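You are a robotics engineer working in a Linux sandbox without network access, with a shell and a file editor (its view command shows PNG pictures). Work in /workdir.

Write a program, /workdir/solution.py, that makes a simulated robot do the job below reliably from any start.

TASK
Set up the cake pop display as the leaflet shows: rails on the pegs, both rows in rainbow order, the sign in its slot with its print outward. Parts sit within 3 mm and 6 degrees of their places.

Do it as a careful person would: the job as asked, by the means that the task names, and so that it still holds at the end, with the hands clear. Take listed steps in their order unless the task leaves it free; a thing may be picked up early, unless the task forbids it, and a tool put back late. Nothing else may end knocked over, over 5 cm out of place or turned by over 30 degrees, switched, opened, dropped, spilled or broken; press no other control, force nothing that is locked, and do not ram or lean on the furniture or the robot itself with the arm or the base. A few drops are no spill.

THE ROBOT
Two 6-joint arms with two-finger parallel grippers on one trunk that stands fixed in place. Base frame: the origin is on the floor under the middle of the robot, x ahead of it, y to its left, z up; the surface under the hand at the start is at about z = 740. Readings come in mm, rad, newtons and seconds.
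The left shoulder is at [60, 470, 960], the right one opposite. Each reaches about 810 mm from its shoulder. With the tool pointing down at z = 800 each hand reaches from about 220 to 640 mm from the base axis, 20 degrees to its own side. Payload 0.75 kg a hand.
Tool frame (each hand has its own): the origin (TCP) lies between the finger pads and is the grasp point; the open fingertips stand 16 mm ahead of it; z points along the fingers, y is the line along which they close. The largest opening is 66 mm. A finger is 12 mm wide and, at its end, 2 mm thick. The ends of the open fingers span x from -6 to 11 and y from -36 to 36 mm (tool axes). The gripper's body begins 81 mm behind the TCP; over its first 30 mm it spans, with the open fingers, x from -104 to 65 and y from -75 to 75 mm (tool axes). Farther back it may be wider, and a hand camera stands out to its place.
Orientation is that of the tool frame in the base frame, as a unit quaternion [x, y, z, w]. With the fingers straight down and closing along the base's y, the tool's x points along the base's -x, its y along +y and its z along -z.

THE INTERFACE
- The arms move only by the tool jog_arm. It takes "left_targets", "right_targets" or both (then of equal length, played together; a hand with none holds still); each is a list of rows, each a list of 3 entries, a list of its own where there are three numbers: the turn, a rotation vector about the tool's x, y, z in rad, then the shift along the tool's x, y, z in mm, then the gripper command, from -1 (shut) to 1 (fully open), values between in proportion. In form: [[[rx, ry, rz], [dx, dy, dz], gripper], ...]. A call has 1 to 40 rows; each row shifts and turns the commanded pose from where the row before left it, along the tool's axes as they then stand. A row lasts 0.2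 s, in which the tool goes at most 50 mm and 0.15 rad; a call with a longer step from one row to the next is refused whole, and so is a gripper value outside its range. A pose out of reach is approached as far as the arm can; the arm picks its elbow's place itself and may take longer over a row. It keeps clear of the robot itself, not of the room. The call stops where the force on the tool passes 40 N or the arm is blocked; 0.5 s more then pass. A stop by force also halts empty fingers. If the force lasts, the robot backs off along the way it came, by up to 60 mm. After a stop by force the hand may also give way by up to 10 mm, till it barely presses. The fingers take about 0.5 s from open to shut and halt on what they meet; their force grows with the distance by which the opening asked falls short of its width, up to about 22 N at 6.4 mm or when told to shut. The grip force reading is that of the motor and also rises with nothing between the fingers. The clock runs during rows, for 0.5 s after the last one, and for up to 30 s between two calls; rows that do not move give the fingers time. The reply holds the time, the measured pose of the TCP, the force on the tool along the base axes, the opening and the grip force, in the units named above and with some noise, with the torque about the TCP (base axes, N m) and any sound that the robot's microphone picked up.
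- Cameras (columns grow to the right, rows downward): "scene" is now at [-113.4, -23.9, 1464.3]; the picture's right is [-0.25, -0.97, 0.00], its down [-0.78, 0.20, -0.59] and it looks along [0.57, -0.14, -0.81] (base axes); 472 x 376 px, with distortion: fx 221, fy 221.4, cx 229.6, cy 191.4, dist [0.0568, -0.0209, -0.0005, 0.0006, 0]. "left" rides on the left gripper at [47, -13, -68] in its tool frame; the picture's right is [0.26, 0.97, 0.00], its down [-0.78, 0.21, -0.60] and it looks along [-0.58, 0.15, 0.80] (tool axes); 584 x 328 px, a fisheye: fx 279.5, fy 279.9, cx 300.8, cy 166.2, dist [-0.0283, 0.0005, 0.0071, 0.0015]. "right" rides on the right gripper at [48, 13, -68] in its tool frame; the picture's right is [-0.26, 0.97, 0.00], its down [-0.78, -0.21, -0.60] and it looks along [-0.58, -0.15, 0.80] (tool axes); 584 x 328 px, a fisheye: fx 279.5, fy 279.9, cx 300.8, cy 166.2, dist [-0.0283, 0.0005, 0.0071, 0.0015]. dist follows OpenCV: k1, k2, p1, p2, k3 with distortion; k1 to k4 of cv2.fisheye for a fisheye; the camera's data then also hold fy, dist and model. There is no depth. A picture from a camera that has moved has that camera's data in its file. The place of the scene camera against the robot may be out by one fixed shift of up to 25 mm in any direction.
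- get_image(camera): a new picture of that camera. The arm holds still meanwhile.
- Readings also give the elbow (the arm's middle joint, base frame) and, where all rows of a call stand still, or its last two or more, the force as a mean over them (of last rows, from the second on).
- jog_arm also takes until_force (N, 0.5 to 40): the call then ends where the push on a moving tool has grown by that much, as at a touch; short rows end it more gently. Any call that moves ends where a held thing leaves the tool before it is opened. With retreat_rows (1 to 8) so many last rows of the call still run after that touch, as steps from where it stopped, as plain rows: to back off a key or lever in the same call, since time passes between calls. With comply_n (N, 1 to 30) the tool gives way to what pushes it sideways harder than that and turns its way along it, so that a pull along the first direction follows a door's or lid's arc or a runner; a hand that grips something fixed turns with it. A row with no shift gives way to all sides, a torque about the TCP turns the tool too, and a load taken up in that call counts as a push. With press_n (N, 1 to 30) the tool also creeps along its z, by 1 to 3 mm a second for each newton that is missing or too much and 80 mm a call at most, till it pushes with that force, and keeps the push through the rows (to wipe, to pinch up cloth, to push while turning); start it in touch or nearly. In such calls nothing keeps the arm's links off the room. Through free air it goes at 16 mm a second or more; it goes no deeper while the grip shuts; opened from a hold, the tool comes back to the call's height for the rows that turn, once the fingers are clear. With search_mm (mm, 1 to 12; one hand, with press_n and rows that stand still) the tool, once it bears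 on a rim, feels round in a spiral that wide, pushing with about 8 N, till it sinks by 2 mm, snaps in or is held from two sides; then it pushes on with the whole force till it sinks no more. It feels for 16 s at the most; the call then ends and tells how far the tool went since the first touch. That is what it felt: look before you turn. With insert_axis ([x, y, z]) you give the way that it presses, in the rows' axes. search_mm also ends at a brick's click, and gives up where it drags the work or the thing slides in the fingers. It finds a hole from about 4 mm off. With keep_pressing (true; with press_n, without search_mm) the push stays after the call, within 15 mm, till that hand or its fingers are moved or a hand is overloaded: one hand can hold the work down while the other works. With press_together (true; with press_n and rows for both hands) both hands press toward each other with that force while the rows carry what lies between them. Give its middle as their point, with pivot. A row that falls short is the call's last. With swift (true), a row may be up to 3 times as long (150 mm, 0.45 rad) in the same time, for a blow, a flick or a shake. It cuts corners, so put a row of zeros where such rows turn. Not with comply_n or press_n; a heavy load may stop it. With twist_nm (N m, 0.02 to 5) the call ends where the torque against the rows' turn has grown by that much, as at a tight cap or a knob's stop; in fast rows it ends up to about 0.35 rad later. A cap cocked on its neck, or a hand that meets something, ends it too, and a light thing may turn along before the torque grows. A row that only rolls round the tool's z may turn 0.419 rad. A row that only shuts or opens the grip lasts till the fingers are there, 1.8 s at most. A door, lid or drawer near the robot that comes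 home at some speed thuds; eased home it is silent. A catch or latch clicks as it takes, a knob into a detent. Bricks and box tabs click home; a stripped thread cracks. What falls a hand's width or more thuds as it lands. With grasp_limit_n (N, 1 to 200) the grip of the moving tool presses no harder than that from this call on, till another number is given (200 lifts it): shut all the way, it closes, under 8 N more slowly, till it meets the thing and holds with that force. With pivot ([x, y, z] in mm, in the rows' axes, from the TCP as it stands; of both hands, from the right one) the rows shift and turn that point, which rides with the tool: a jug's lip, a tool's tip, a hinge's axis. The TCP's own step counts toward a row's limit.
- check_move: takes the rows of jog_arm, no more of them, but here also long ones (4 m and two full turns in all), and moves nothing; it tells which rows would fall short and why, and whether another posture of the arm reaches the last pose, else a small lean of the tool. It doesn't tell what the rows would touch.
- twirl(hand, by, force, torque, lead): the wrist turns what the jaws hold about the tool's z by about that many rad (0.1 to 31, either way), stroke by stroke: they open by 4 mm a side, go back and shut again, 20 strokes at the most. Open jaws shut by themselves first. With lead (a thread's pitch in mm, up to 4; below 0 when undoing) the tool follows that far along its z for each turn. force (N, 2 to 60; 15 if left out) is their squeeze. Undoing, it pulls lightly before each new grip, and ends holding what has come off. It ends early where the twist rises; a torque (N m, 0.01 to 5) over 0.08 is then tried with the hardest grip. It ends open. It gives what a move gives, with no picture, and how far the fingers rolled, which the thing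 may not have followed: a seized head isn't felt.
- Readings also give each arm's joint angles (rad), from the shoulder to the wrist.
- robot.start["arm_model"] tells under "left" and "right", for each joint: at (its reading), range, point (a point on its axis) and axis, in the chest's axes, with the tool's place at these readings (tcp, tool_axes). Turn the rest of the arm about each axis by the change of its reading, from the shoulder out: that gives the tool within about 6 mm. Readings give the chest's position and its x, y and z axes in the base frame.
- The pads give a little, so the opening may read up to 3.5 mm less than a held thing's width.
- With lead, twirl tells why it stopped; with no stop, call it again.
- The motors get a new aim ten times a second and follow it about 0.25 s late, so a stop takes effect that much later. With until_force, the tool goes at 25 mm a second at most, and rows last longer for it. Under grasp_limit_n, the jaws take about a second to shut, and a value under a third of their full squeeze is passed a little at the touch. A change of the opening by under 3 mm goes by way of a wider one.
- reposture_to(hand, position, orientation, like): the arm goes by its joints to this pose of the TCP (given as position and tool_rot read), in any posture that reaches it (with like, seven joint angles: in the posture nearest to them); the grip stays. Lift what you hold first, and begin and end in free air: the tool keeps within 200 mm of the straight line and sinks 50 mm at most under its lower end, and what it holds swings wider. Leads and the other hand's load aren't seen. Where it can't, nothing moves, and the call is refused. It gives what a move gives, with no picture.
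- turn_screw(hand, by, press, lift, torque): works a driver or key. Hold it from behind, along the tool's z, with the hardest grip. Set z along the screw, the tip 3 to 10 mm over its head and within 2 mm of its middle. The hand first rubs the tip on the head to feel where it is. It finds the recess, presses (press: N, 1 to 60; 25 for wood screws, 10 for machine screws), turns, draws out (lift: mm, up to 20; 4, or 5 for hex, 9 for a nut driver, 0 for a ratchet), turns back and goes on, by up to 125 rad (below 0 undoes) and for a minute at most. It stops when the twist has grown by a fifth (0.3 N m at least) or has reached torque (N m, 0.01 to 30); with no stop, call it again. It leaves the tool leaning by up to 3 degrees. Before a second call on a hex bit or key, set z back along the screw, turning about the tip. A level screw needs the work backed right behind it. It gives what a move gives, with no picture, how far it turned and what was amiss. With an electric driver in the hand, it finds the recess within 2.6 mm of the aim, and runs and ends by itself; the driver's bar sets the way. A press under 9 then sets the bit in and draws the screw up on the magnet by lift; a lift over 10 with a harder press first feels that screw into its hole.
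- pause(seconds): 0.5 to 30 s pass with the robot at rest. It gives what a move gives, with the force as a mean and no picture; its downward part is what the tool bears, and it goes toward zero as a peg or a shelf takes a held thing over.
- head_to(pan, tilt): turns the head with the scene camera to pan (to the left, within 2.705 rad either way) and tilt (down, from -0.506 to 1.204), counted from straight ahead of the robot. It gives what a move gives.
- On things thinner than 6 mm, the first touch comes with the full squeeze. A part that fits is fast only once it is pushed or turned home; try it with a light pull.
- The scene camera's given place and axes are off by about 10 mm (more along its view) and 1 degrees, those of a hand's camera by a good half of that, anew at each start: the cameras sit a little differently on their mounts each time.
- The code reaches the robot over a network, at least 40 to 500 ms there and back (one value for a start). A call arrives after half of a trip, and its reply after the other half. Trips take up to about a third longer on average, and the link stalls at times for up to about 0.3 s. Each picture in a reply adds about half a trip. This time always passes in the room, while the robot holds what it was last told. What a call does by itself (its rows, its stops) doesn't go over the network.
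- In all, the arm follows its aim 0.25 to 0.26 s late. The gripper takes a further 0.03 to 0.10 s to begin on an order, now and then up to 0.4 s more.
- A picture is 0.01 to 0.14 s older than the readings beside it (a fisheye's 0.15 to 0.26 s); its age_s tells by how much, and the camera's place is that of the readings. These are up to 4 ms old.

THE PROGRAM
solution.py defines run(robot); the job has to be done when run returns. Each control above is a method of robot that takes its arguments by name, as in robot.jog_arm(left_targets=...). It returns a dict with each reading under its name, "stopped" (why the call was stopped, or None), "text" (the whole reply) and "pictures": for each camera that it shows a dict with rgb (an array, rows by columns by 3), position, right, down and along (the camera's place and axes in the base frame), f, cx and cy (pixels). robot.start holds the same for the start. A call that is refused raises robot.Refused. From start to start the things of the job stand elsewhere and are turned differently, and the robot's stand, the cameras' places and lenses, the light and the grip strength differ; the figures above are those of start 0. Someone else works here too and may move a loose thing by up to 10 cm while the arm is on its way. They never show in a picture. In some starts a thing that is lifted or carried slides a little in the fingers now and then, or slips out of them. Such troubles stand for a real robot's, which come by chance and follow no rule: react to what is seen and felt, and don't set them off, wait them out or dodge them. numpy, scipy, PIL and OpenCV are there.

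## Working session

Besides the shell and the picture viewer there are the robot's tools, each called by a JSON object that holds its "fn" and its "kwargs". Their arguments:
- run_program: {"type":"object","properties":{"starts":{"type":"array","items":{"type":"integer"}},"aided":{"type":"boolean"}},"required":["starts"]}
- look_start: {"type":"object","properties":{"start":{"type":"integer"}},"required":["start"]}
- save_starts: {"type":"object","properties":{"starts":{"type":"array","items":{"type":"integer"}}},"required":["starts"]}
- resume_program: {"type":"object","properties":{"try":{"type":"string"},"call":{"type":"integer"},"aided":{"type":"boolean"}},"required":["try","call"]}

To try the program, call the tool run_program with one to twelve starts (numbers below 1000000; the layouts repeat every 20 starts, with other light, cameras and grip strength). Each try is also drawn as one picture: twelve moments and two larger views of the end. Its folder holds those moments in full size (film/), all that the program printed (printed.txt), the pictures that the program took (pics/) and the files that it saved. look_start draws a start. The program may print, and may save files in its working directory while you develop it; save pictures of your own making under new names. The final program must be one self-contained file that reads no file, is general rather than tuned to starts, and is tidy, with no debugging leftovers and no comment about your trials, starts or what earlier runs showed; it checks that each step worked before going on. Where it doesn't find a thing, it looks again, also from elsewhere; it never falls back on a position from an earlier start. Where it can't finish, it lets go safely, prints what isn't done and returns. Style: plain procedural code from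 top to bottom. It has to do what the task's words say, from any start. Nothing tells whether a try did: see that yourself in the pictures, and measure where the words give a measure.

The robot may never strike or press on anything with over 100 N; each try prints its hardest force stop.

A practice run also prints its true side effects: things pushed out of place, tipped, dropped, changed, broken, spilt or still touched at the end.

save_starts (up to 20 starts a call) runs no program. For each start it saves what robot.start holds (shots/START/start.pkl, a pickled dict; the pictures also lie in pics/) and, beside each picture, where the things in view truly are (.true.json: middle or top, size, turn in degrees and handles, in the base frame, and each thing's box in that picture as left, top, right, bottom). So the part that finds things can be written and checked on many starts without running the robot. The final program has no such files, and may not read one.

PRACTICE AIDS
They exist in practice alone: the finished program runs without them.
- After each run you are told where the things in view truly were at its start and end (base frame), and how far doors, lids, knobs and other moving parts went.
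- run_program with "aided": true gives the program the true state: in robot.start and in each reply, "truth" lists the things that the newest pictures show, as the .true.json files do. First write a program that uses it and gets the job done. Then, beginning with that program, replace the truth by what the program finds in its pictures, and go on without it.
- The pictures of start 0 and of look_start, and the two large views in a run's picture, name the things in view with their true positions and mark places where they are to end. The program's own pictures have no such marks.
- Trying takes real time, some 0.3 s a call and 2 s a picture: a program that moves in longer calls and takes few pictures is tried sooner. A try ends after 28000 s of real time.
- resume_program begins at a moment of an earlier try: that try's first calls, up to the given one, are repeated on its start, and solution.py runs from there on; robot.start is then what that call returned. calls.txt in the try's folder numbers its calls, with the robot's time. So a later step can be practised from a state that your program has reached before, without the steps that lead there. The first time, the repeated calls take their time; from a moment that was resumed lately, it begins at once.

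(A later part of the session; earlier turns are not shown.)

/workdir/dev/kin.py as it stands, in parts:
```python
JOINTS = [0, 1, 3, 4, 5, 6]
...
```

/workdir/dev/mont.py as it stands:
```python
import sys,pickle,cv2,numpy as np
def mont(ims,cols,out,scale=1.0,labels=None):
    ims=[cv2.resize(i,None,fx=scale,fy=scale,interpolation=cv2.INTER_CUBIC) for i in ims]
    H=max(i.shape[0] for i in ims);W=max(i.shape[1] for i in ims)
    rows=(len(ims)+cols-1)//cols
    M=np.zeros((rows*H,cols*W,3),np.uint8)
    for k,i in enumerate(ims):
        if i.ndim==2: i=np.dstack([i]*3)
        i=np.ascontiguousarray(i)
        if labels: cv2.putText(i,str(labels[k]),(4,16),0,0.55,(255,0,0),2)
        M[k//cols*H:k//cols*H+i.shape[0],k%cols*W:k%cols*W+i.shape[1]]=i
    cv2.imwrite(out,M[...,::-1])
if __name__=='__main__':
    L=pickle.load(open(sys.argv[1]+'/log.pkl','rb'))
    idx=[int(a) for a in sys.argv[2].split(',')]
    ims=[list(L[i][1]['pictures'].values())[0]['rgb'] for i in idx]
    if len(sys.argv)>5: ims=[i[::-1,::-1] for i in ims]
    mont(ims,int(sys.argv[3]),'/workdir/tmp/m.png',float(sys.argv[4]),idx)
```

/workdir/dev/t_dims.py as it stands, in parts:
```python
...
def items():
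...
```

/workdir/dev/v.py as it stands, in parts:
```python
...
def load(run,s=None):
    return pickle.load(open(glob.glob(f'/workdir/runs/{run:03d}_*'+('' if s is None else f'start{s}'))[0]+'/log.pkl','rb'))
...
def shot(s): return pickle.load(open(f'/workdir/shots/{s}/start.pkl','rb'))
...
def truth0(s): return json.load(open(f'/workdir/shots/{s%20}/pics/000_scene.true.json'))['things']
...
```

```bash
cd /workdir; cat src/d_see.py; cat dev/v.py dev/kin.py dev/xlib.py
```

```text
# ---------------------------------------------------------------- seeing

TONES = np.array([[0.22, 0.22, 0.22], [1, -1, 0], [0.5, 0.5, -1]], np.float32)


def solids(names, view):
    """The boxes, rods and holes of the named things, in the camera's frame."""
    boxes, rods, spots = [], [], []
    for owner, name in enumerate(names):
        T = inv(view) @ where(name)
        shape = FRAMES[name]["shape"]
        boxes += [(carry(T, corners), colours, owner) for corners, colours in shape.get("boxes", ())]
        rods += [(carry(T, a), carry(T, b), r, colour, owner) for a, b, r, colour in shape.get("rods", ())]
        spots += [(carry(T, centre), T[:3, :3], r, owner) for centre, r in shape.get("spots", ())]
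    return boxes, rods, spots


def cast(scene, rays):
    """Depth, colour and owner of what each ray from the camera meets first."""
    boxes, rods, spots = scene
    depth = np.full(len(rays), 5000.0)
    colour = np.tile(np.array(TABLE, float), (len(rays), 1))
    who = np.full(len(rays), -1)
    for corners, (top, side), owner in boxes:
        quads = corners[FACES]
        normals = np.cross(quads[:, 3] - quads[:, 0], quads[:, 2] - quads[:, 1])
        normals *= np.sign(((quads.mean(1) - corners.mean(0)) * normals).sum(1))[:, None]
        slope = normals @ rays.T + 1e-9
        reach = (normals * quads.mean(1)).sum(1)[:, None] / slope
        enter = np.where(slope < 0, reach, 0).max(0)
        hit = (enter < np.where(slope > 0, reach, 1e9).min(0)) & (enter < depth) & (enter > 0)
        depth[hit], who[hit] = enter[hit], owner
        colour[hit] = np.where((reach[5, hit] == enter[hit])[:, None], top, side)
    for centre, axes, r, owner in spots:
        reach = (centre @ axes[:, 2]) / (rays @ axes[:, 2] + 1e-9)
        inside = reach * (reach - 2 * (rays @ centre)) + centre @ centre < r * r
        colour[inside & (who == owner)] = DARK
    for a, b, r, tint, owner in rods:
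        axis = b - a
        ra, rb = rays @ a, rays @ axis
        s = np.clip((ra * rb - a @ axis) / (axis @ axis - rb * rb + 1e-9), 0, 1)
        along = ra + s * rb
        inside = r * r - (a @ a + s * (2 * a @ axis + s * (axis @ axis)) - along * along)
        reach = along - np.sqrt(np.maximum(inside, 0))
        hit = (inside > 0) & (reach < depth) & (reach > 0)
        depth[hit], colour[hit], who[hit] = reach[hit], tint, owner
    return depth, colour, who


def contours(scene):
    """Points on all edges and outlines, each with the step to its neighbour and its owner."""
    boxes, rods, spots = scene
    lines = [(c[i], c[j], owner) for c, _, owner in boxes for i, j in EDGES]
    rings = [(centre, axes[:, 0] * r, axes[:, 1] * r, owner) for centre, axes, r, owner in spots]
    for a, b, r, _, owner in rods:
        is_ball = np.array_equal(a, b)
        side = unit(np.cross(a, (0, 1, 0) if is_ball else b - a)) * r
        if not is_ball:
            lines += [(a + side, b + side, owner), (a - side, b - side, owner)]
        for centre in (a,) if is_ball else (a, b):
            shrink = max(1 - r * r / (centre @ centre), 0.01)
            across = side * shrink ** 0.5
            rings.append((centre * shrink, across, np.cross(unit(centre), across), owner))
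    points, steps, owners = [], [], []
    for a, b, owner in lines:
        n = int(np.linalg.norm(b - a) * 0.4973) + 1
        points.append(a + np.outer((np.arange(n) + 0.5) / n, b - a))
        steps.append(np.tile((b - a) / n, (n, 1)))
        owners += [owner] * n
    for centre, u, v, owner in rings:
        n = 12 if u @ u < 40 else 40
        angle = np.arange(n) * 2 * np.pi / n
        points.append(centre + np.outer(np.cos(angle), u) + np.outer(np.sin(angle), v))
        steps.append(5 * unit(np.outer(-np.sin(angle), u) + np.outer(np.cos(angle), v)))
        owners += [owner] * n
    return np.vstack(points), np.vstack(steps), np.array(owners)


def in_picture(pic, uv, margin):
    rows, cols = pic["rgb"].shape[:2]
    inside = np.all((uv > margin) & (uv < np.array([cols, rows]) - 1 - margin), -1)
    if pic["model"] == "fisheye":
        inside &= np.hypot(uv[..., 0] - pic["cx"], uv[..., 1] - pic["cy"]) < 1.04 * pic["f"] - margin
    return inside


def expected_edges(pic, view, names, screens):
    """The visible edge points of the named things, and the change of colour across each."""
    P, steps, owner = contours(solids(names, view))
    uv = project(pic, P)
    tangent = (project(pic, P + 0.1 * steps) - uv) * 10
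    spacing = 6 if pic["model"] == "fisheye" else 2.5
    keep = in_picture(pic, uv, 3) & (P[:, 2] > 10)
    keep &= np.arange(len(P)) * 0.618034 % 1 < np.linalg.norm(tangent, axis=1) / spacing
    P, uv, owner, tangent = P[keep], uv[keep], owner[keep], unit(tangent[keep])
    normal = tangent[:, ::-1] * (1, -1)
    flow = np.stack([project(pic, P + 0.1 * e) - uv for e in np.eye(3)], -1) * 10
    aside = np.einsum("nij,nj->ni", np.linalg.pinv(flow), normal)
    rays = unit(np.vstack([P, P + aside, P - aside]))
    depth, colour, who = (np.split(v, 3) for v in cast(solids(names + screens, view), rays))
    step = (colour[1] - colour[2]) @ TONES.T
    keep = (depth[0] > np.linalg.norm(P, axis=1) - 3) & (np.linalg.norm(step, axis=1) > 15)
    keep &= ((who[1] == owner) | (who[2] == owner)) & (np.maximum(who[1], who[2]) < len(names))
    edges = {"P": P, "uv": uv, "owner": owner, "normal": normal, "flow": flow,
             "step": step / (np.square(step).sum(1, keepdims=True) + 1e-9)}
    return {key: value[keep] for key, value in edges.items()}


def pixel_jacobian(edges, camera, names):
    """How each edge point moves in the picture with each error term."""
    J = np.zeros((len(edges["P"]), 2, len(STATE["cov"])))
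    to_camera = inv(where(camera))
    chains = [set(lineage(name)) for name in names]
    mount = set(lineage(camera))
    for link in mount.union(*chains):
        sign = np.array([(link in chain) - (link in mount) for chain in chains])[edges["owner"]]
        rows = np.nonzero(sign)[0]
        T = to_camera @ where(link)
        flow = edges["flow"][rows] * sign[rows, None, None]
        lever = (edges["P"][rows] - T[:3, 3])[:, None]
        part = np.concatenate([np.cross(lever, flow) @ T[:3, :3], flow @ T[:3, :3]], -1)
        if link in ARMS:
            J[rows, :, ARMS[link]["terms"]] = part @ error_jacobian(link)
        else:
            J[rows, :, FRAMES[link]["terms"]] = part
    return J


def sample(image, uv):
    uv = uv.astype(np.float32)
    return cv2.remap(image, uv[..., 0], uv[..., 1], cv2.INTER_LINEAR, borderMode=cv2.BORDER_REPLICATE)


def search(tones, edges, J):
    """Coarse alignment: tries many likely errors and narrows down on those that fit best."""
    some = slice(None, None, len(J) // 350 + 1)
    uv, normal, step = (edges[key][some] for key in ("uv", "normal", "step"))
    values, vectors = np.linalg.eigh(STATE["cov"])
    root = vectors * np.sqrt(np.maximum(values, 0))
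    moves = J[some].reshape(-1, len(root)) @ root
    modes = np.linalg.eigh(moves.T @ moves)[1][:, -9:]
    moves = (moves @ modes).T
    rng = np.random.default_rng(0)
    best, spread = np.zeros((1, 9)), np.ones(9)
    size = np.sqrt(np.square(moves).sum(1) / len(uv)) + 1e-6
    for blur in (12, 8, 8, 5, 5, 3, 3, 2):
        if blur > max(0.8 * np.linalg.norm(size), 3):
            continue
        tries = np.vstack([best, best[rng.integers(len(best), size=500)] + rng.normal(size=(500, 9)) * spread])
        at = uv + (tries @ moves).reshape(len(tries), -1, 2)
        soft = cv2.GaussianBlur(tones, (0, 0), 0.55 * blur)
        match = np.einsum("tnc,nc->tn", sample(soft, at + blur * normal) - sample(soft, at - blur * normal), step)
        score = np.clip(match, -0.3, 0.8).mean(1) - 0.002 * np.square(tries).sum(1)
        best = tries[np.argsort(-score)[:25]]
        spread = np.minimum(0.4 * blur / size, 0.5)
    return root @ modes @ best[:3].mean(0)


def refine(tones, edges, J, moved, widths):
    """Fine alignment on the nearest edges of the right colours. Gives change, covariance and hits."""
    offsets = np.arange(-12, 12.1, 0.5)
    normal = edges["normal"][:, None]
    at = edges["uv"][:, None] + offsets[:, None] * normal
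    strip = sum(sample(tones, at + k * normal[..., ::-1] * (1, -1)) for k in (-1, 0, 1)) / 3
    level = np.einsum("noc,nc->no", strip, edges["step"])
    slope = level[:, 4:] - level[:, :-4]
    before, mid, after = slope[:, :-2], slope[:, 1:-1], slope[:, 2:]
    strength = np.where((mid > before) & (mid >= after) & (mid > 0.12), np.minimum(mid, 0.6), 0)
    place = offsets[3:-3] + 0.25 * np.clip((after - before) / (abs(2 * mid - before - after) + 1e-9), -1, 1)
    H = np.einsum("ni,nik->nk", edges["normal"], J)
    prior, change, rows = STATE["cov"], np.zeros_like(moved), np.arange(len(H))
    for width in widths:
        guess = H @ change
        pick = (strength / (1 + np.square((place - guess[:, None]) / (1.5 * width)))).argmax(1)
        found = place[rows, pick]
        weight = strength[rows, pick] / (1 + np.square((found - guess) / width)) ** 2
        cov = np.linalg.solve(np.eye(len(prior)) + prior @ (H.T * weight) @ H, prior)
        change = cov @ (H.T @ (weight * (found + H @ moved))) - moved
    hits = (strength[rows, pick] > 0) & (abs(found - H @ change) < 1.3)
    edges["found"], edges["weight"] = found, weight  #DEV
    return change, (cov + cov.T) / 2, hits


def align(pic, camera, names, screens):
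    """Corrects the model with a picture. Gives, by thing, the edge points found and expected."""
    tones = cv2.GaussianBlur(pic["rgb"].astype(np.float32), (0, 0), 0.7) @ TONES.T
    moved = np.zeros(len(STATE["cov"]))
    searched = False
    for turn in range(4):
        edges = expected_edges(pic, where(camera), names, screens)
        if len(edges["P"]) < 12:
            return {name: (0, 0) for name in names}
        J = pixel_jacobian(edges, camera, names)
        doubt = np.sqrt(((J @ STATE["cov"]) * J).sum((1, 2)))
        if turn == 0 and np.percentile(doubt, 70) > 3:
            change, searched = search(tones, edges, J), True
        else:
            widths = (5, 3.5, 2.5, 1.7, 1.2) if turn == searched else (2, 1.3, 1, 1)
            change, cov, hits = refine(tones, edges, J, moved, widths)
        correct(change)
        moved += change
        if turn > searched and abs(J @ change).max() < 2:
            break
    STATE["cov"] = cov
    STATE["shown"] = (edges["uv"] + J @ change, hits, edges, J, change, moved)  #DEV
    return {name: (int(hits[edges["owner"] == k].sum()), int((edges["owner"] == k).sum()))
            for k, name in enumerate(names)}
import sys,pickle,json,os,time,glob,copy
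os.environ['OPENBLAS_NUM_THREADS']='1'
for f in sorted(glob.glob('/workdir/src/*.py')): exec(compile(open(f).read(),f,'exec'))
from mont import mont
np.set_printoptions(precision=2,suppress=True,linewidth=200)
def load(run,s=None):
    return pickle.load(open(glob.glob(f'/workdir/runs/{run:03d}_*'+('' if s is None else f'start{s}'))[0]+'/log.pkl','rb'))
def pic_of(e): return list(e[1]['pictures'].values())[0]
def shot(s): return pickle.load(open(f'/workdir/shots/{s}/start.pkl','rb'))
def rpose(r,h):
    T=pose(r[h+'_position']);T[:3,:3]=Rotation.from_quat(r[h+'_tool_rot']).as_matrix();return T
def reset():
    FRAMES.clear();ARMS.clear();STATE.clear();STATE['cov']=np.zeros((0,0))
def overlay(pic,s=2,shown=None,flip=True):
    im=cv2.resize(pic['rgb'],None,fx=s,fy=s,interpolation=cv2.INTER_CUBIC)
    uv,h=(shown or STATE['shown'])[:2]
    for u,k in zip(uv,h): cv2.circle(im,tuple(np.round(((u+.5)*s-.5)*16).astype(int).tolist()),16,(0,255,0) if k else (255,0,0),-1,cv2.LINE_8,4)
    return np.ascontiguousarray(im[::-1,::-1]) if flip and pic['model']=='fisheye' else im
def dim_terms(cam,names,Dd,keys,rebuild,prior):
    """normal equations for dimensions after marginalising the state"""
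    from scipy.spatial import cKDTree
    _,hits,e,J,change,moved=STATE['shown']
    view=where(cam)
    P0=contours(solids(names,view))[0]
    correct(-change); Pb=contours(solids(names,where(cam)))[0]; correct(change)
    idx=cKDTree(Pb).query(e['P'])[1]
    G=[]
    for k in keys:
        Dd[k]+=1e-4;rebuild();P1=contours(solids(names,view))[0];Dd[k]-=1e-4
        G.append(np.einsum('ni,nij,nj->n',e['normal'],e['flow'],(P1-P0)[idx]*1e4))
    rebuild()
    G=np.array(G).T;H=np.einsum('ni,nik->nk',e['normal'],J);w=e['weight']
    y=e['found']+H@(moved-change)
    C=np.linalg.solve(np.eye(len(prior))+prior@(H.T*w)@H,prior)
    B=(G.T*w)@H
    return (G.T*w)@G-B@C@B.T,(G.T*w)@y-B@C@((H.T*w)@y)
def calib0(p,h,Tr,gap=66):
    reset()
    set_frame(h,None,Tr,np.zeros(6))
    set_frame(h+' cam',h,inv(Tr)@camera_pose(p),[.012,.012,.012,4,4,9])
    set_frame(h+' tips',h,np.eye(4),np.zeros(6),fingers(gap,FINGER_END))
    set_frame(h+' fingers',h,np.eye(4),np.zeros(6),fingers(gap,[(-20,-20,21,0,21)]+FINGER_HULL[1:]))
    align(p,h+' cam',[h+' tips'],[h+' fingers'])
    return FRAMES[h+' cam']['local']
def truth0(s): return json.load(open(f'/workdir/shots/{s%20}/pics/000_scene.true.json'))['things']
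def layout_T(s):
    A=np.array([x['centre'][:2] for x in truth0(1)]);B=np.array([x['centre'][:2] for x in truth0(s)])
    k=[0,1,2,9,10,11,12,13,14,15];A=A[k];B=B[k]
    a=A-A.mean(0);b=B-B.mean(0);th=np.arctan2((a[:,0]*b[:,1]-a[:,1]*b[:,0]).sum(),(a*b).sum())
    return pose([*B.mean(0),0],[0,0,th])@pose([*-A.mean(0),0])
JOINTS = [0, 1, 3, 4, 5, 6]
def fk(model, q, chest=(0, 0, 960.)):
    R = np.eye(3); t = np.zeros(3); axes = []; pts = []
    for k, j in enumerate(JOINTS):
        a = unit(model['axis'][j]); p = np.array(model['point'][j], float)
        axes.append(R @ a); pts.append(R @ p + t + chest)
        Q = Rot.from_rotvec(a * (q[k] - model['at'][j])).as_matrix()
        t = t + R @ (p - Q @ p); R = R @ Q
    u, _, vt = np.linalg.svd(np.array(model['tool_axes']).T)
    return R @ u @ vt, R @ np.array(model['tcp']) + t + chest, np.array(axes), np.array(pts)
def ik(model, R, p, q):
    q = np.array(q, float)
    for _ in range(60):
        Rq, pq, ax, pts = fk(model, q)
        e = np.r_[p - pq, 200 * Rot.from_matrix(R @ Rq.T).as_rotvec()]
        if np.abs(e).max() < 1e-3: break
        J = np.vstack([np.cross(ax, pq - pts).T, 200 * ax.T])
        d = np.linalg.solve(J.T @ J + 4 * np.eye(6), J.T @ e)
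        q += d * min(1, 0.3 / np.abs(d).max())
    return q, np.abs(e).max()
import pickle
LOG = []
S = {}
def note(tag, r):
    LOG.append((tag, r))
    S['last'] = r if 'left_position' in r else S.get('last')
    return r
def dump():
    pickle.dump(LOG, open('log.pkl', 'wb'))
def pose(h, r=None):
    r = r or S['last']
    return Rot.from_quat(r[h + '_tool_rot']).as_matrix(), np.array(r[h + '_position'], float)
DOWN = np.diag([-1., 1, -1])
def rz(d): return Rot.from_euler('z', d, degrees=True).as_matrix()
def ry(d): return Rot.from_euler('y', d, degrees=True).as_matrix()
def rx(d): return Rot.from_euler('x', d, degrees=True).as_matrix()
def rows_to(R0, p0, R1, p1, g, step=40., turn=0.13):
    rv = Rot.from_matrix(R0.T @ R1).as_rotvec()
    n = int(max(1, np.ceil(np.linalg.norm(p1 - p0) / step), np.ceil(np.linalg.norm(rv) / turn)))
    rows = []
    R = R0
    for i in range(n):
        rows.append([list(map(float, rv / n)), list(map(float, R.T @ (p1 - p0) / n)), float(g)])
        R = R @ Rot.from_rotvec(rv / n).as_matrix()
    return rows
def init(robot):
    note('start', robot.start)
    for h in ('left', 'right'):
        S[h] = pose(h); S['g' + h] = 1.0
def go(robot, h, p, R=None, g=None, hold=0, step=40., **kw):
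    R0, p0 = S[h]
    R = R0 if R is None else R
    if g is not None: S['g' + h] = g
    p = np.array(p, float)
    rows = rows_to(R0, p0, R, p, S['g' + h], step) + [[[0, 0, 0], [0, 0, 0], S['g' + h]]] * hold
    r = note(('go', h, R, p), robot.jog_arm(**{h + '_targets': rows}, **kw))
    S[h] = (R, p)
    Rm, pm = pose(h)
    pass
    return r
def snap(robot, c):
    r = note(('pic', c), robot.get_image(camera=c))
    pass
    return r['pictures'][c]
def aim(az, el, roll=0):
    return rz(az) @ ry(el - 90) @ DOWN @ rz(roll)
def qread(h): return np.array(S['last'][h + '_joint angles'])[JOINTS]
def qcmd(robot, h): return ik(robot.start['arm_model'][h], *S[h], qread(h))[0]
def goq(robot, h, qs, tag='q', **kw):
    rows = []
    R0, p0 = S[h]
    for q in qs:
        R, p = fk(robot.start['arm_model'][h], q)[:2]
        rows.append([list(map(float, Rot.from_matrix(R0.T @ R).as_rotvec())), list(map(float, R0.T @ (p - p0))), S['g' + h]])
        R0, p0 = R, p
    r = note((tag, h, R, p, np.array(qs)), robot.jog_arm(**{h + '_targets': rows}, **kw))
    S[h] = (R, p)
    return r
```

View /workdir/start0/pics/000_scene.png

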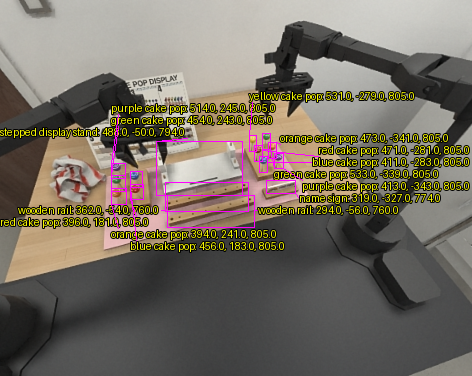

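```bash
cd /workdir/dev; cat mont.py; cat t_err.py; python -c "
from v import *
s=shot(0)
print(s.keys())
print(s['arm_model'])
print(s['text'][-600:])
ims=[cv2.resize(shot(k)['pictures']['scene']['rgb'][40:290,40:400],None,fx=2,fy=2,interpolation=cv2.INTER_CUBIC) for k in (0,3,8,13)]
im=np.vstack([np.hstack(ims[:2]),np.hstack(ims[2:])])
cv2.imwrite('/workdir/tmp/m.png',im[...,::-1])
for k in range(20):
    s=shot(k);print(k,s['left_position'],s['right_position'],s['head pan, tilt'],s['chest position'])
print(json.dumps(truth0(0))[:1500])
"
```

```text
import sys,pickle,cv2,numpy as np
def mont(ims,cols,out,scale=1.0,labels=None):
    ims=[cv2.resize(i,None,fx=scale,fy=scale,interpolation=cv2.INTER_CUBIC) for i in ims]
    H=max(i.shape[0] for i in ims);W=max(i.shape[1] for i in ims)
    rows=(len(ims)+cols-1)//cols
    M=np.zeros((rows*H,cols*W,3),np.uint8)
    for k,i in enumerate(ims):
        if i.ndim==2: i=np.dstack([i]*3)
        i=np.ascontiguousarray(i)
        if labels: cv2.putText(i,str(labels[k]),(4,16),0,0.55,(255,0,0),2)
        M[k//cols*H:k//cols*H+i.shape[0],k%cols*W:k%cols*W+i.shape[1]]=i
    cv2.imwrite(out,M[...,::-1])
if __name__=='__main__':
    L=pickle.load(open(sys.argv[1]+'/log.pkl','rb'))
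    idx=[int(a) for a in sys.argv[2].split(',')]
    ims=[list(L[i][1]['pictures'].values())[0]['rgb'] for i in idx]
    if len(sys.argv)>5: ims=[i[::-1,::-1] for i in ims]
    mont(ims,int(sys.argv[3]),'/workdir/tmp/m.png',float(sys.argv[4]),idx)
from v import *
exec(open('kin.py').read()); Rot=Rotation
R=pickle.load(open('../tmp/poses.pkl','rb'))
M=shot(0)['arm_model']
np.set_printoptions(precision=1)
for s,i,h,Tr,T,q,Q in R:
    q=np.array(q)[JOINTS]
    q0=ik(M[h],Tr[:3,:3],Tr[:3,3],q)[0]; q1,e=ik(M[h],T[:3,:3],T[:3,3],q)
    if (i and s in(1,7)) or (not i and s<8): print(s,i,h[0],'dp',T[:3,3]-Tr[:3,3],'rot(tool)',np.degrees(turn_of(inv(Tr)@T)),'dq',((q1-q0)*1000).round().astype(int),q)
dict_keys(['stopped', 'text', 't', 'left_position', 'left_tool_rot', 'left_force', 'left_moment', 'left_finger_gap', 'left_gripper_force', 'left_joint angles', 'left_elbow', 'right_position', 'right_tool_rot', 'right_force', 'right_moment', 'right_finger_gap', 'right_gripper_force', 'right_joint angles', 'right_elbow', 'chest position', 'chest axes', 'head pan, tilt', 'pictures', 'arm_model'])
{'left': {'at': [0.93166, 0.40265, 0.0, 1.16972, -0.00052, 1.58581, 0.92799], 'range': [[-3.05433, 3.05433], [-1.81514, 1.22173], [0.0, 0.0], [0.03491, 3.10669], [-3.05433, 3.05433], [-1.8326, 2.19911], [-3.05433, 3.05433]], 'point': [[60.0, 470.0, -48.1], [60.0, 470.0, 0.0], [60.0, 470.0, 0.0], [162.8, 331.7, 252.7], [282.1, 171.2, 252.4], [341.8, 90.9, 252.2], [340.8, 92.3, 147.5]], 'axis': [[0.0, 0.0, -1.0], [0.8026, 0.5966, 0.0], [0.0, 0.0, 0.0], [0.8026, 0.5966, 0.0], [-0.5966, 0.8026, 0.0015], [0.8026, 0.5966, 0.0005], [0.0095, -0.0136, 0.9999]], 'slides': [False, False, False, False, False, False, False], 'tcp': [339.9, 93.6, 52.5], 'tool_axes': [[-1.0, 0.0028, 0.0087], [0.0029, 0.9999, 0.0135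], [-0.0087, 0.0136, -0.9999]]}, 'right': {'at': [0.4386, 0.11083, 0.0, 1.51198, 0.0, 1.53484, 0.43511], 'range': [[-3.05433, 3.05433], [-1.81514, 1.22173], [0.0, 0.0], [0.03491, 3.10669], [-3.05433, 3.05433], [-1.8326, 2.19911], [-3.05433, 3.05433]], 'point': [[60.0, -470.0, -48.0], [60.0, -470.0, 0.0], [60.0, -470.0, 0.0], [143.6, -430.8, 291.6], [324.4, -345.9, 281.2], [414.8, -303.5, 276.0], [413.3, -304.2, 171.2]], 'axis': [[0.0, 0.0, 1.0], [-0.4247, 0.9053, 0.0], [0.0, 0.0, 0.0], [-0.4247, 0.9053, 0.0], [0.9041, 0.4242, -0.052], [-0.4247, 0.9053, 0.0], [-0.0146, -0.0069, -0.9999]], 'slides': [False, False, False, False, False, False, False], 'tcp': [412.0, -304.9, 76.3], 'tool_axes': [[-0.9999, -0.0028, 0.0138], [-0.0029, 1.0, -0.0068], [-0.0138, -0.0069, -0.9999]]}}
t: [-0.05, -0.01, 0.0]
left_finger_gap: 65.9
left_gripper_force: 0.0
left_joint angles: [0.932, 0.403, 0.0, 1.169, 0.0, 1.587, 0.929]
left_elbow: [162.9, 331.9, 1213.1]
right_position: [411.9, -305.1, 1036.2]
right_tool_rot: [-0.002, 1.0, -0.004, -0.007]
right_force: [0.0, 0.6, -1.0]
right_moment: [-0.01, -0.02, -0.01]
right_finger_gap: 65.9
right_gripper_force: 0.1
right_joint angles: [0.438, 0.11, 0.0, 1.511, 0.0, 1.534, 0.435]
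right_elbow: [143.9, -431.2, 1252.1]
chest position: [0.0, -0.2, 959.9]
chest axes: [[1.0, 0.0, 0.0], [0.0, 1.0, 0.0], [0.0, 0.0, 1.0]]
head pan, tilt: [-0.25, 0.944]
0 [339.8, 93.7, 1012.6] [411.9, -305.1, 1036.2] [-0.25, 0.944] [0.0, -0.2, 959.9]
1 [347.1, 58.7, 972.9] [373.8, -185.1, 1017.2] [-0.052, 0.871] [0.0, -0.0, 959.8]
2 [336.8, 102.5, 973.4] [338.3, -245.1, 1101.4] [-0.11, 0.935] [-0.1, 0.1, 959.8]
3 [343.7, 75.7, 1004.7] [436.3, -306.4, 1005.2] [-0.202, 0.901] [0.1, 0.2, 960.0]
4 [285.6, 37.2, 1040.5] [308.0, -172.4, 1082.5] [-0.068, 0.829] [0.2, -0.1, 959.9]
5 [278.3, 75.5, 1050.4] [314.2, -160.8, 1092.9] [-0.279, 0.991] [0.1, 0.1, 959.7]
6 [347.9, 52.7, 972.1] [381.6, -276.5, 1034.3] [-0.056, 1.035] [-0.2, 0.2, 959.9]
7 [332.7, 118.0, 1044.4] [338.3, -245.1, 1061.4] [-0.091, 0.838] [-0.1, 0.0, 959.8]
8 [345.4, 71.3, 1024.4] [311.2, -166.6, 1082.7] [-0.211, 1.084] [0.1, 0.2, 960.0]
9 [344.2, 76.3, 1031.7] [418.1, -252.6, 1018.2] [-0.175, 0.838] [-0.2, 0.1, 960.0]
10 [343.3, 80.1, 1021.6] [360.3, -209.5, 999.0] [-0.18, 0.737] [-0.1, 0.1, 960.0]
11 [349.2, 47.0, 1018.7] [346.0, -234.2, 1049.6] [0.012, 0.958] [-0.1, 0.1, 959.8]
12 [347.1, 60.5, 994.5] [368.7, -195.5, 1001.2] [-0.035, 0.969] [0.1, -0.0, 960.1]
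13 [338.1, 100.0, 973.0] [311.4, -167.5, 1054.7] [0.061, 1.079] [-0.1, 0.1, 960.0]
14 [336.5, 105.6, 1031.8] [407.8, -269.6, 1038.9] [0.068, 0.836] [0.0, 0.0, 960.1]
15 [341.1, 88.9, 1014.0] [349.0, -229.6, 1037.9] [0.056, 0.778] [0.1, -0.0, 960.1]
16 [342.9, 80.9, 1005.9] [403.1, -249.0, 1038.8] [-0.279, 1.089] [-0.0, 0.1, 959.9]
17 [347.6, 55.0, 972.0] [392.6, -286.4, 998.9] [0.079, 0.766] [0.0, 0.0, 960.0]
18 [347.0, 58.6, 972.7] [311.5, -166.2, 1043.0] [0.079, 1.009] [0.2, 0.0, 960.0]
19 [338.4, 98.9, 1007.7] [414.7, -276.4, 1002.8] [-0.166, 0.885] [-0.0, -0.1, 960.0]
[{"name": "stepped display stand", "centre": [488.0, -50.0, 794.0], "size": [310.0, 144.0, 92.0], "yaw": -88.0, "tilt": 0, "foot_top_z": [748.0, 840.0], "box": [156, 141, 242, 195]}, {"name": "wooden rail", "centre": [362.0, -54.0, 760.0], "size": [310.0, 28.0, 25.0], "yaw": -88.0, "tilt": 0, "foot_top_z": [748.0, 773.0], "box": [165, 182, 248, 211]}, {"name": "wooden rail", "centre": [294.0, -56.0, 760.0], "size": [310.0, 28.0, 25.0], "yaw": -88.0, "tilt": 0, "foot_top_z": [748.0, 773.0], "box": [167, 195, 254, 227]}, {"name": "red cake pop", "centre": [396.0, 181.0, 805.0], "size": [30.0, 28.0, 103.0], "yaw": -88.0, "tilt": 2, "foot_top_z": [753.0, 857.0], "box": [130, 184, 143, 199]}, {"name": "orange cake pop", "centre": [394.0, 241.0, 805.0], "size": [30.0, 28.0, 103.0], "yaw": -88.0, "tilt": 2, "foot_top_z": [753.0, 857.0], "box": [111, 188, 126, 204]}, {"name": "yellow cake pop", "centre": [517.0, 185.0, 805.0], "size": [30.0, 28.0, 103.0], "yaw": -88.0, "tilt": 2, "foot_top_z": [753.0, 857.0]}, {"name": "green cake pop", "centre": [454.0, 243.0, 805.0], "size": [30.0, 28.0, 103.0], "yaw": -88.0, "tilt": 2, "foot_top_z": [753.0, 857.0], "box": [111, 175, 125, 191]}, {"name": "blue cake pop", "centre":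 [456.0, 183.0, 805.0], "size": [30.0, 28.0, 103.0], "yaw": -88.0, "tilt": 2, "foot_top_z": [753.0, 857.0], "box": [130, 171, 142, 187]}, {"name": "purple cake pop", "centre": [514.0, 245.0, 805.0], "size": [30.0, 28.0, 103.0], "yaw": -88.0, "tilt": 2, "foot_top_z": [753.0
```

View /workdir/tmp/m.png

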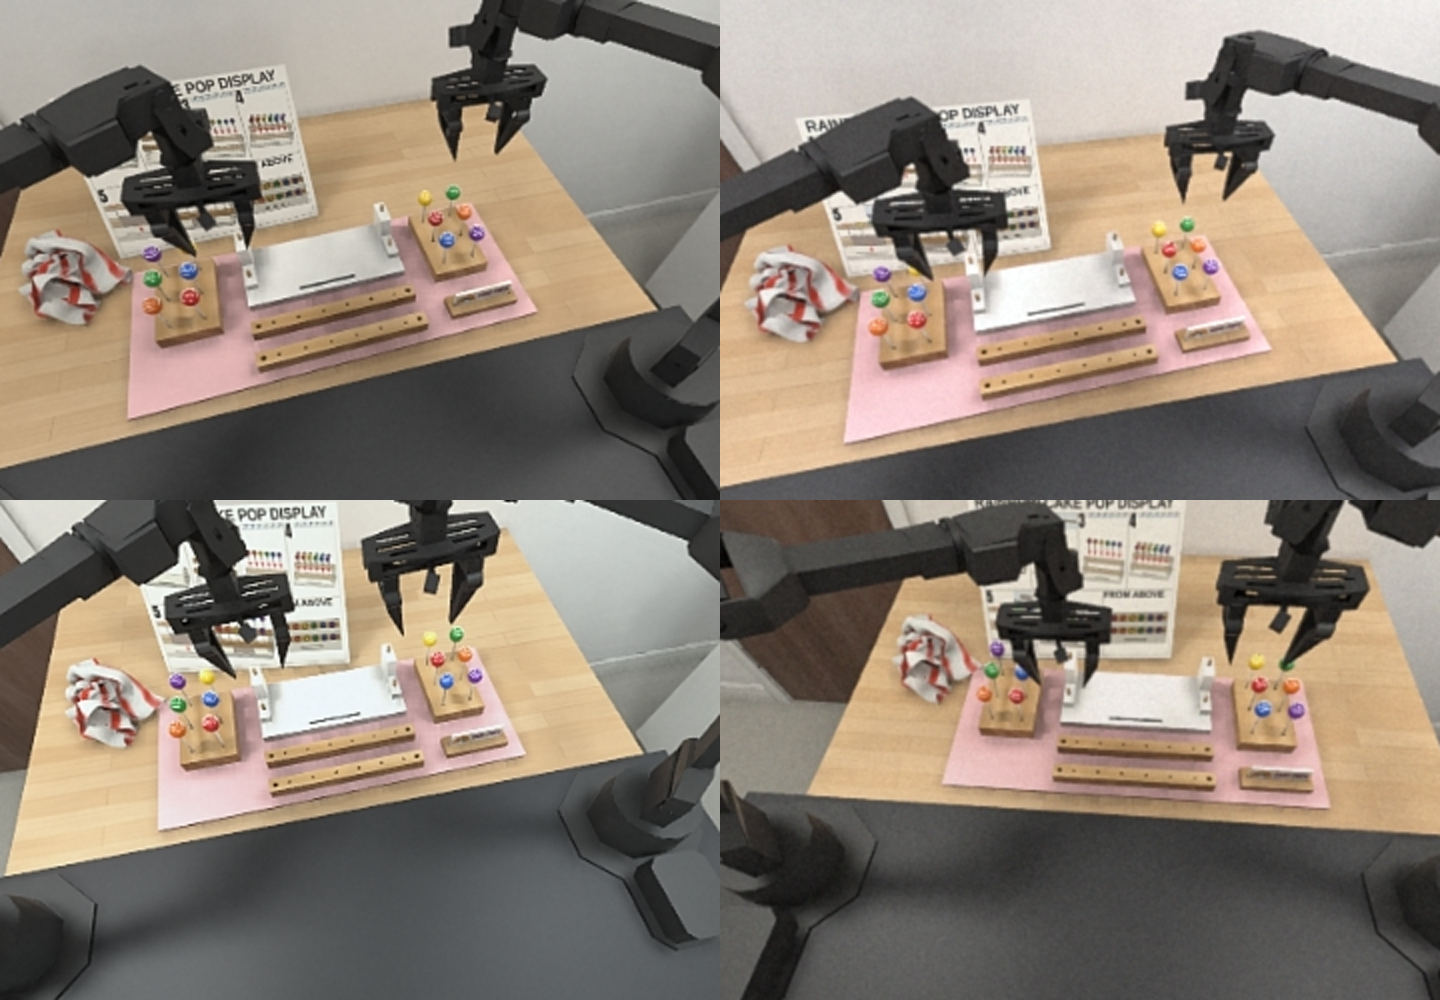

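```bash
cd /workdir/dev; cat x2.py | head -70; echo ------; cat x3.py; python -c "
from v import *
p=shot(0)['pictures']['left']
print({k:v for k,v in p.items() if k!='rgb'})
"
```

```text
def run(robot):
    try:
        init(robot)
        go(robot, 'left', [250, 330, 1050], DOWN)
        h = 'right'
        go(robot, h, [500, -30, 950], aim(45, 45), hold=2)
        q0 = qcmd(robot, h)
        for i in range(4): goq(robot, h, [q0], 'hold')
        for i in range(2): note(('pause', h, S[h][0], S[h][1], np.array([q0])), robot.pause(seconds=3))
        goq(robot, h, [q0] * 15, 'hold15')
        st = np.array([1, -3, 4, 3, 3, 3]) * 1e-3
        k = 0
        for i in range(44):
            k += 1 if i < 18 else -1
            goq(robot, h, [q0 + k * st], 'stair')
        rng = np.random.default_rng(0)
        w = np.array([6, -20, 30, 20, 18, 15]) * 1e-3
        for amp, half, n in [(1.5, 1, 16), (2.5, 1, 16), (1.5, 2, 10), (2.5, 2, 10), (1.5, 1, 36)]:
            for rep in range(4):
                q1 = q0 + rng.normal(size=6) * 0.03
                goq(robot, h, [(q0 + q1) / 2, q1, q1], 'plain')
                qs = []
                for j in range(n): qs += [q1 + w * amp * (1 - j / n) * (-1) ** j] * half
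                goq(robot, h, qs + [q1], 'dith%s_%s_%s' % (amp, half, n), swift=True)
    finally:
        dump()
------
def run(robot):
    import time
    t0 = time.time()
    try:
        init(robot)
        go(robot, 'left', [320, 150, 1000], aim(-95, 38), hold=2)
        go(robot, 'right', [330, -40, 950], aim(0, 90), hold=2); snap(robot, 'left')
        go(robot, 'right', [330, -40, 950], aim(90, 90), hold=2); snap(robot, 'left')
        go(robot, 'right', [330, -40, 950], aim(90, 90), g=-0.8, hold=2); snap(robot, 'left'); snap(robot, 'right')
        go(robot, 'right', [330, -40, 950], aim(-90, 90), hold=2); snap(robot, 'left')
        go(robot, 'right', [250, -420, 1050], DOWN, g=1)
        go(robot, 'left', [250, 330, 1050], DOWN)
        snap(robot, 'scene')
        for p, az, el in [((430, 250, 950), -30, 70), ((400, 0, 1000), -50, 70), ((478, -30, 930), -55, 55), ((500, 110, 900), -40, 60), ((420, 70, 830), -20, 70), ((400, 70, 960), -20, 70)]:
            go(robot, 'left', p, aim(az, el), hold=1); snap(robot, 'left')
        go(robot, 'left', [250, 330, 1050], DOWN)
        for p, az, el in [((430, -300, 950), 20, 75), ((400, -60, 1000), 40, 70), ((520, -60, 930), 45, 55), ((510, -170, 900), 30, 75), ((430, -100, 930), 45, 90), ((420, -50, 840), 45, 90), ((340, -40, 860), 0, 90)]:
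            go(robot, 'right', p, aim(az, el), hold=1); snap(robot, 'right')
    finally:
        dump()
        print('real', time.time() - t0, time.ctime())
{'position': array([ 293.4,   79.9, 1080.1]), 'right': array([-0.25,  0.97,  0.01]), 'down': array([0.78, 0.19, 0.59]), 'along': array([ 0.57,  0.16, -0.81]), 'f': 279.5, 'cx': 300.8, 'cy': 166.2, 'fy': 279.9, 'dist': array([-0.03,  0.  ,  0.01,  0.  ]), 'model': 'fisheye', 'age_s': 0.243}
```

```bash
cd /workdir/dev; cat > t_fr.py <<'E'
from v import *
L=load(4)
np.set_printoptions(precision=6)
p=shot(0)['pictures']['left'];print(p['right'],p['position'],p['dist'])
np.set_printoptions(precision=1)
q0=None
for tag,r in L:
    if isinstance(tag,tuple) and len(tag)==5:
        qc=tag[4][-1]
        if q0 is None:q0=qc
        q=np.array(r['right_joint angles'])[JOINTS]
        print('%-12s'%tag[0],r['t'],((qc-q0)*1000).round().astype(int),((q-q0)*1000).round().astype(int),((q-qc)*1000).round().astype(int),r['right_position'],r['right_force'])
E
python t_fr.py
```

```text
[-0.2505  0.968   0.0147] [ 293.4   79.9 1080.1] [-0.0283  0.0005  0.0071  0.0015]
hold         6.1 [0 0 0 0 0 0] [  6 -10  11 -12   7  14] [  6 -10  11 -12   7  14] [496.3, -31.5, 950.0] [-5.1, -4.2, 0.3]
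hold         6.9 [0 0 0 0 0 0] [  6  -8  11 -12   7  14] [  6  -8  11 -12   7  14] [496.5, -31.4, 950.1] [-4.5, -6.1, -0.1]
hold         7.7 [0 0 0 0 0 0] [  6  -8  11 -12   7  14] [  6  -8  11 -12   7  14] [496.6, -31.3, 950.2] [-5.0, -4.1, 1.2]
hold         8.6 [0 0 0 0 0 0] [  4  -8  10 -12   7  14] [  4  -8  10 -12   7  14] [496.7, -31.2, 950.3] [-5.0, -4.4, 1.0]
pause        12.2 [0 0 0 0 0 0] [  4  -8   8 -12   5  14] [  4  -8   8 -12   5  14] [496.7, -30.9, 950.5] [-4.2, -3.6, -0.5]
pause        15.8 [0 0 0 0 0 0] [  4  -7   8 -10   5  14] [  4  -7   8 -10   5  14] [497.0, -30.7, 950.5] [-3.6, -2.5, 0.4]
hold15       19.4 [0 0 0 0 0 0] [  4  -7   6 -10   5  14] [  4  -7   6 -10   5  14] [497.5, -30.5, 950.5] [-2.2, -3.2, 0.3]
stair        20.3 [ 1 -3  4  3  3  3] [ 4 -7  6 -2  8  9] [ 3 -4  2 -5  5  6] [496.7, -30.1, 950.0] [-4.9, -3.8, -0.2]
stair        21.1 [ 2 -6  8  6  6  6] [ 4 -7  6  7  8  3] [ 2 -1 -2  1  2 -3] [496.2, -29.6, 949.9] [-0.5, 0.9, 0.0]
stair        21.9 [ 3 -9 12  9  9  9] [ 4 -7 11  0  8 17] [ 1  2 -1 -9 -1  8] [495.7, -30.8, 948.1] [3.6, 3.2, 0.0]
stair        22.7 [  4 -12  16  12  12  12] [ 4 -7 13  3  8 17] [ 0  5 -3 -9 -4  5] [495.0, -31.3, 947.0] [3.5, 3.7, 0.5]
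stair        23.6 [  5 -15  20  15  15  15] [ 4 -7 18  7 12 17] [-1  8 -2 -8 -3  2] [493.5, -32.3, 944.3] [2.9, 3.1, -0.6]
stair        24.4 [  6 -18  24  18  18  18] [ 4 -7 22 21 14 16] [-2 11 -2  3 -4 -2] [491.9, -32.4, 942.7] [5.4, 5.4, 0.3]
stair        25.3 [  7 -21  28  21  21  21] [ 6 -7 27 12 15 24] [-1 14 -1 -9 -6  3] [490.2, -33.0, 940.4] [5.6, 6.0, -2.1]
stair        26.1 [  8 -24  32  24  24  24] [ 6 -7 29 24 26 21] [-2 17 -3  0  2 -3] [488.1, -33.6, 938.6] [3.7, 3.6, -2.1]
stair        27.0 [  9 -27  36  27  27  27] [ 7 -7 29 24 29 21] [-2 20 -7 -3  2 -6] [487.6, -34.0, 937.8] [5.5, 5.6, -1.9]
stair        27.8 [ 10 -30  40  30  30  30] [ 7 -8 36 30 29 24] [-3 22 -4  0 -1 -6] [485.6, -34.2, 935.8] [6.9, 7.0, -1.9]
stair        28.6 [ 11 -33  44  33  33  33] [ 7 -8 36 33 40 26] [-4 25 -8  0  7 -7] [484.3, -35.0, 934.6] [4.5, 4.8, -3.4]
stair        29.4 [ 12 -36  48  36  36  36] [  9 -14  38  38  41  28] [ -3  22 -10   2   5  -8] [482.9, -34.5, 936.5] [6.2, 6.7, -2.9]
stair        30.3 [ 13 -39  52  39  39  39] [ 11 -19  50  45  41  30] [-2 20 -2  6  2 -9] [480.2, -35.7, 935.3] [7.8, 7.3, -1.2]
stair        31.1 [ 14 -42  56  42  42  42] [ 13 -21  53  38  41  38] [-1 21 -3 -4 -1 -4] [479.0, -35.9, 935.5] [6.6, 6.3, -2.1]
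stair        32.1 [ 15 -45  60  45  45  45] [ 13 -24  60  47  41  40] [-2 21  0  2 -4 -5] [477.2, -36.6, 934.7] [6.6, 5.6, -2.7]
stair        32.9 [ 16 -48  64  48  48  48] [ 14 -26  60  47  45  49] [-2 22 -4 -1 -3  1] [475.9, -36.4, 934.5] [6.3, 6.8, -2.4]
stair        33.8 [ 17 -51  68  51  51  51] [ 14 -29  64  49  50  52] [-3 22 -4 -2 -1  1] [474.2, -37.1, 934.7] [5.5, 6.4, -1.7]
stair        34.6 [ 18 -54  72  54  54  54] [ 16 -33  67  49  57  56] [-2 21 -5 -5  3  2] [472.8, -37.8, 934.8] [6.0, 6.6, -2.9]
stair        35.5 [ 17 -51  68  51  51  51] [ 16 -35  67  52  55  45] [-1 16 -1  1  4 -6] [472.6, -37.5, 935.2] [5.3, 6.0, -1.7]
stair        36.3 [ 16 -48  64  48  48  48] [ 16 -35  67  58  52  38] [  0  13   3  10   4 -10] [472.5, -37.0, 935.8] [2.4, 2.4, -2.5]
stair        37.2 [ 15 -45  60  45  45  45] [ 16 -35  67  44  52  45] [ 1 10  7 -1  7  0] [473.3, -37.8, 936.1] [-0.5, -0.3, -2.5]
stair        38.0 [ 14 -42  56  42  42  42] [ 16 -35  66  42  47  45] [ 2  7 10  0  5  3] [474.3, -37.1, 937.7] [-2.4, -1.2, -0.8]
stair        38.8 [ 13 -39  52  39  39  39] [ 16 -35  57  31  47  47] [ 3  4  5 -8  8  8] [476.6, -36.1, 941.3] [-3.3, -3.9, -1.0]
stair        39.6 [ 12 -36  48  36  36  36] [ 16 -35  55  30  47  45] [ 4  1  7 -6 11  9] [477.1, -35.9, 942.3] [-2.8, -4.2, -1.0]
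stair        40.5 [ 11 -33  44  33  33  33] [ 14 -35  52  23  40  44] [  3  -2   8 -10   7  11] [479.4, -35.2, 944.4] [-3.0, -3.0, -0.4]
stair        41.3 [ 10 -30  40  30  30  30] [ 14 -35  50  24  36  38] [ 4 -5 10 -6  6  8] [480.5, -35.2, 945.4] [-5.3, -4.2, 0.4]
stair        42.1 [  9 -27  36  27  27  27] [ 13 -35  46  24  33  37] [ 4 -8 10 -3  6 10] [481.7, -34.0, 947.7] [-5.5, -6.1, 1.1]
stair        43.0 [  8 -24  32  24  24  24] [ 13 -31  39  19  33  33] [ 5 -7  7 -5  9  9] [483.8, -33.7, 947.9] [-5.4, -5.4, 0.0]
stair        43.8 [  7 -21  28  21  21  21] [ 13 -28  34  12  31  33] [ 6 -7  6 -9 10 12] [485.2, -33.3, 948.2] [-5.7, -5.2, 0.1]
stair        44.6 [  6 -18  24  18  18  18] [ 11 -26  34  14  19  26] [ 5 -8 10 -4  1  8] [487.2, -32.5, 949.7] [-5.7, -4.9, 0.8]
stair        45.4 [  5 -15  20  15  15  15] [  7 -22  27  19  19  14] [ 2 -7  7  4  4 -1] [489.3, -32.6, 949.4] [-5.6, -7.0, -0.8]
stair        46.3 [  4 -12  16  12  12  12] [  7 -19  24  10  14  14] [ 3 -7  8 -2  2  2] [490.9, -31.8, 950.2] [-2.5, -2.9, 0.1]
stair        47.1 [ 3 -9 12  9  9  9] [  7 -19  22  12  14  14] [  4 -10  10   3   5   5] [491.4, -31.8, 949.9] [-6.1, -5.6, -0.7]
stair        47.9 [ 2 -6  8  6  6  6] [  6 -15  18   7  12  14] [ 4 -9 10  1  6  8] [493.2, -31.2, 950.2] [-6.4, -5.7, 0.4]
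stair        48.8 [ 1 -3  4  3  3  3] [  6 -10  10   2  10  14] [ 5 -7  6 -1  7 11] [495.1, -30.3, 950.7] [-5.7, -5.6, 0.5]
stair        49.6 [0 0 0 0 0 0] [  2  -8  10  10   5 -12] [  2  -8  10  10   5 -12] [496.7, -30.9, 950.3] [-5.6, -4.2, 0.9]
stair        50.4 [-1  3 -4 -3 -3 -3] [  2  -5   4   3   5 -12] [ 3 -8  8  6  8 -9] [498.0, -30.3, 950.1] [-4.8, -5.6, 0.5]
stair        51.2 [-2  6 -8 -6 -6 -6] [  0   0  -3   3   5 -12] [ 2 -6  5  9 11 -6] [499.4, -29.3, 950.4] [-6.1, -5.9, 0.1]
stair        52.1 [ -3   9 -12  -9  -9  -9] [  0   2  -6   0   3 -14] [ 3 -7  6  9 12 -5] [501.0, -29.4, 950.6] [-6.0, -4.5, 0.0]
stair        52.9 [ -4  12 -16 -12 -12 -12] [ -1   7 -15  -3   1 -16] [ 3 -5  1  9 13 -4] [503.1, -28.5, 951.7] [-4.8, -5.9, -0.4]
stair        53.7 [ -5  15 -20 -15 -15 -15] [ -1   9 -16  -9  -6 -17] [ 4 -6  4  6  9 -2] [504.6, -28.4, 951.3] [-5.7, -5.6, 0.4]
stair        54.5 [ -6  18 -24 -18 -18 -18] [ -3  11 -16 -14  -9 -17] [ 3 -7  8  4  9  1] [505.7, -28.6, 951.5] [-6.0, -5.9, 0.7]
stair        55.4 [ -7  21 -28 -21 -21 -21] [ -3  16 -25 -19 -13 -17] [ 4 -5  3  2  8  4] [508.0, -27.5, 951.9] [-4.3, -3.2, 0.3]
stair        56.2 [ -8  24 -32 -24 -24 -24] [ -3  18 -27 -26 -16 -17] [ 5 -6  5 -2  8  7] [509.1, -27.3, 951.7] [-5.9, -5.5, -0.3]
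plain        57.4 [  4  -4  19   3 -16  11] [ 0 18 11  3 -7 -2] [ -4  22  -8   0   9 -13] [498.4, -30.9, 935.1] [6.9, 8.0, -0.9]
dith1.5_1_16 61.5 [  4  -4  19   3 -16  11] [  6   2  22   9 -14   3] [ 2  6  3  6  2 -8] [494.9, -29.8, 941.9] [0.7, 2.2, 0.0]
plain        62.7 [ 39  28 -21 -38 -19   1] [ 39  21  -9 -30 -18  -3] [-1 -7 12  8  1 -4] [487.6, -12.0, 943.1] [-4.7, -5.3, 1.9]
dith1.5_1_16 66.7 [ 39  28 -21 -38 -19   1] [ 39  34 -22 -35 -16  -5] [-1  6 -1  3  3 -6] [489.4, -10.0, 940.7] [0.1, 0.4, -0.4]
plain        68.0 [-70  -7 -37 -22 -16  -9] [-73  18 -34 -19  -7 -10] [-4 25  3  3  9  0] [539.2, -59.1, 954.8] [0.6, 0.0, -4.1]
dith1.5_1_16 72.0 [-70  -7 -37 -22 -16  -9] [-69   0 -37 -19  -9 -14] [ 0  7  0  3  7 -4] [538.4, -56.9, 967.1] [-2.7, -1.7, -2.2]
```

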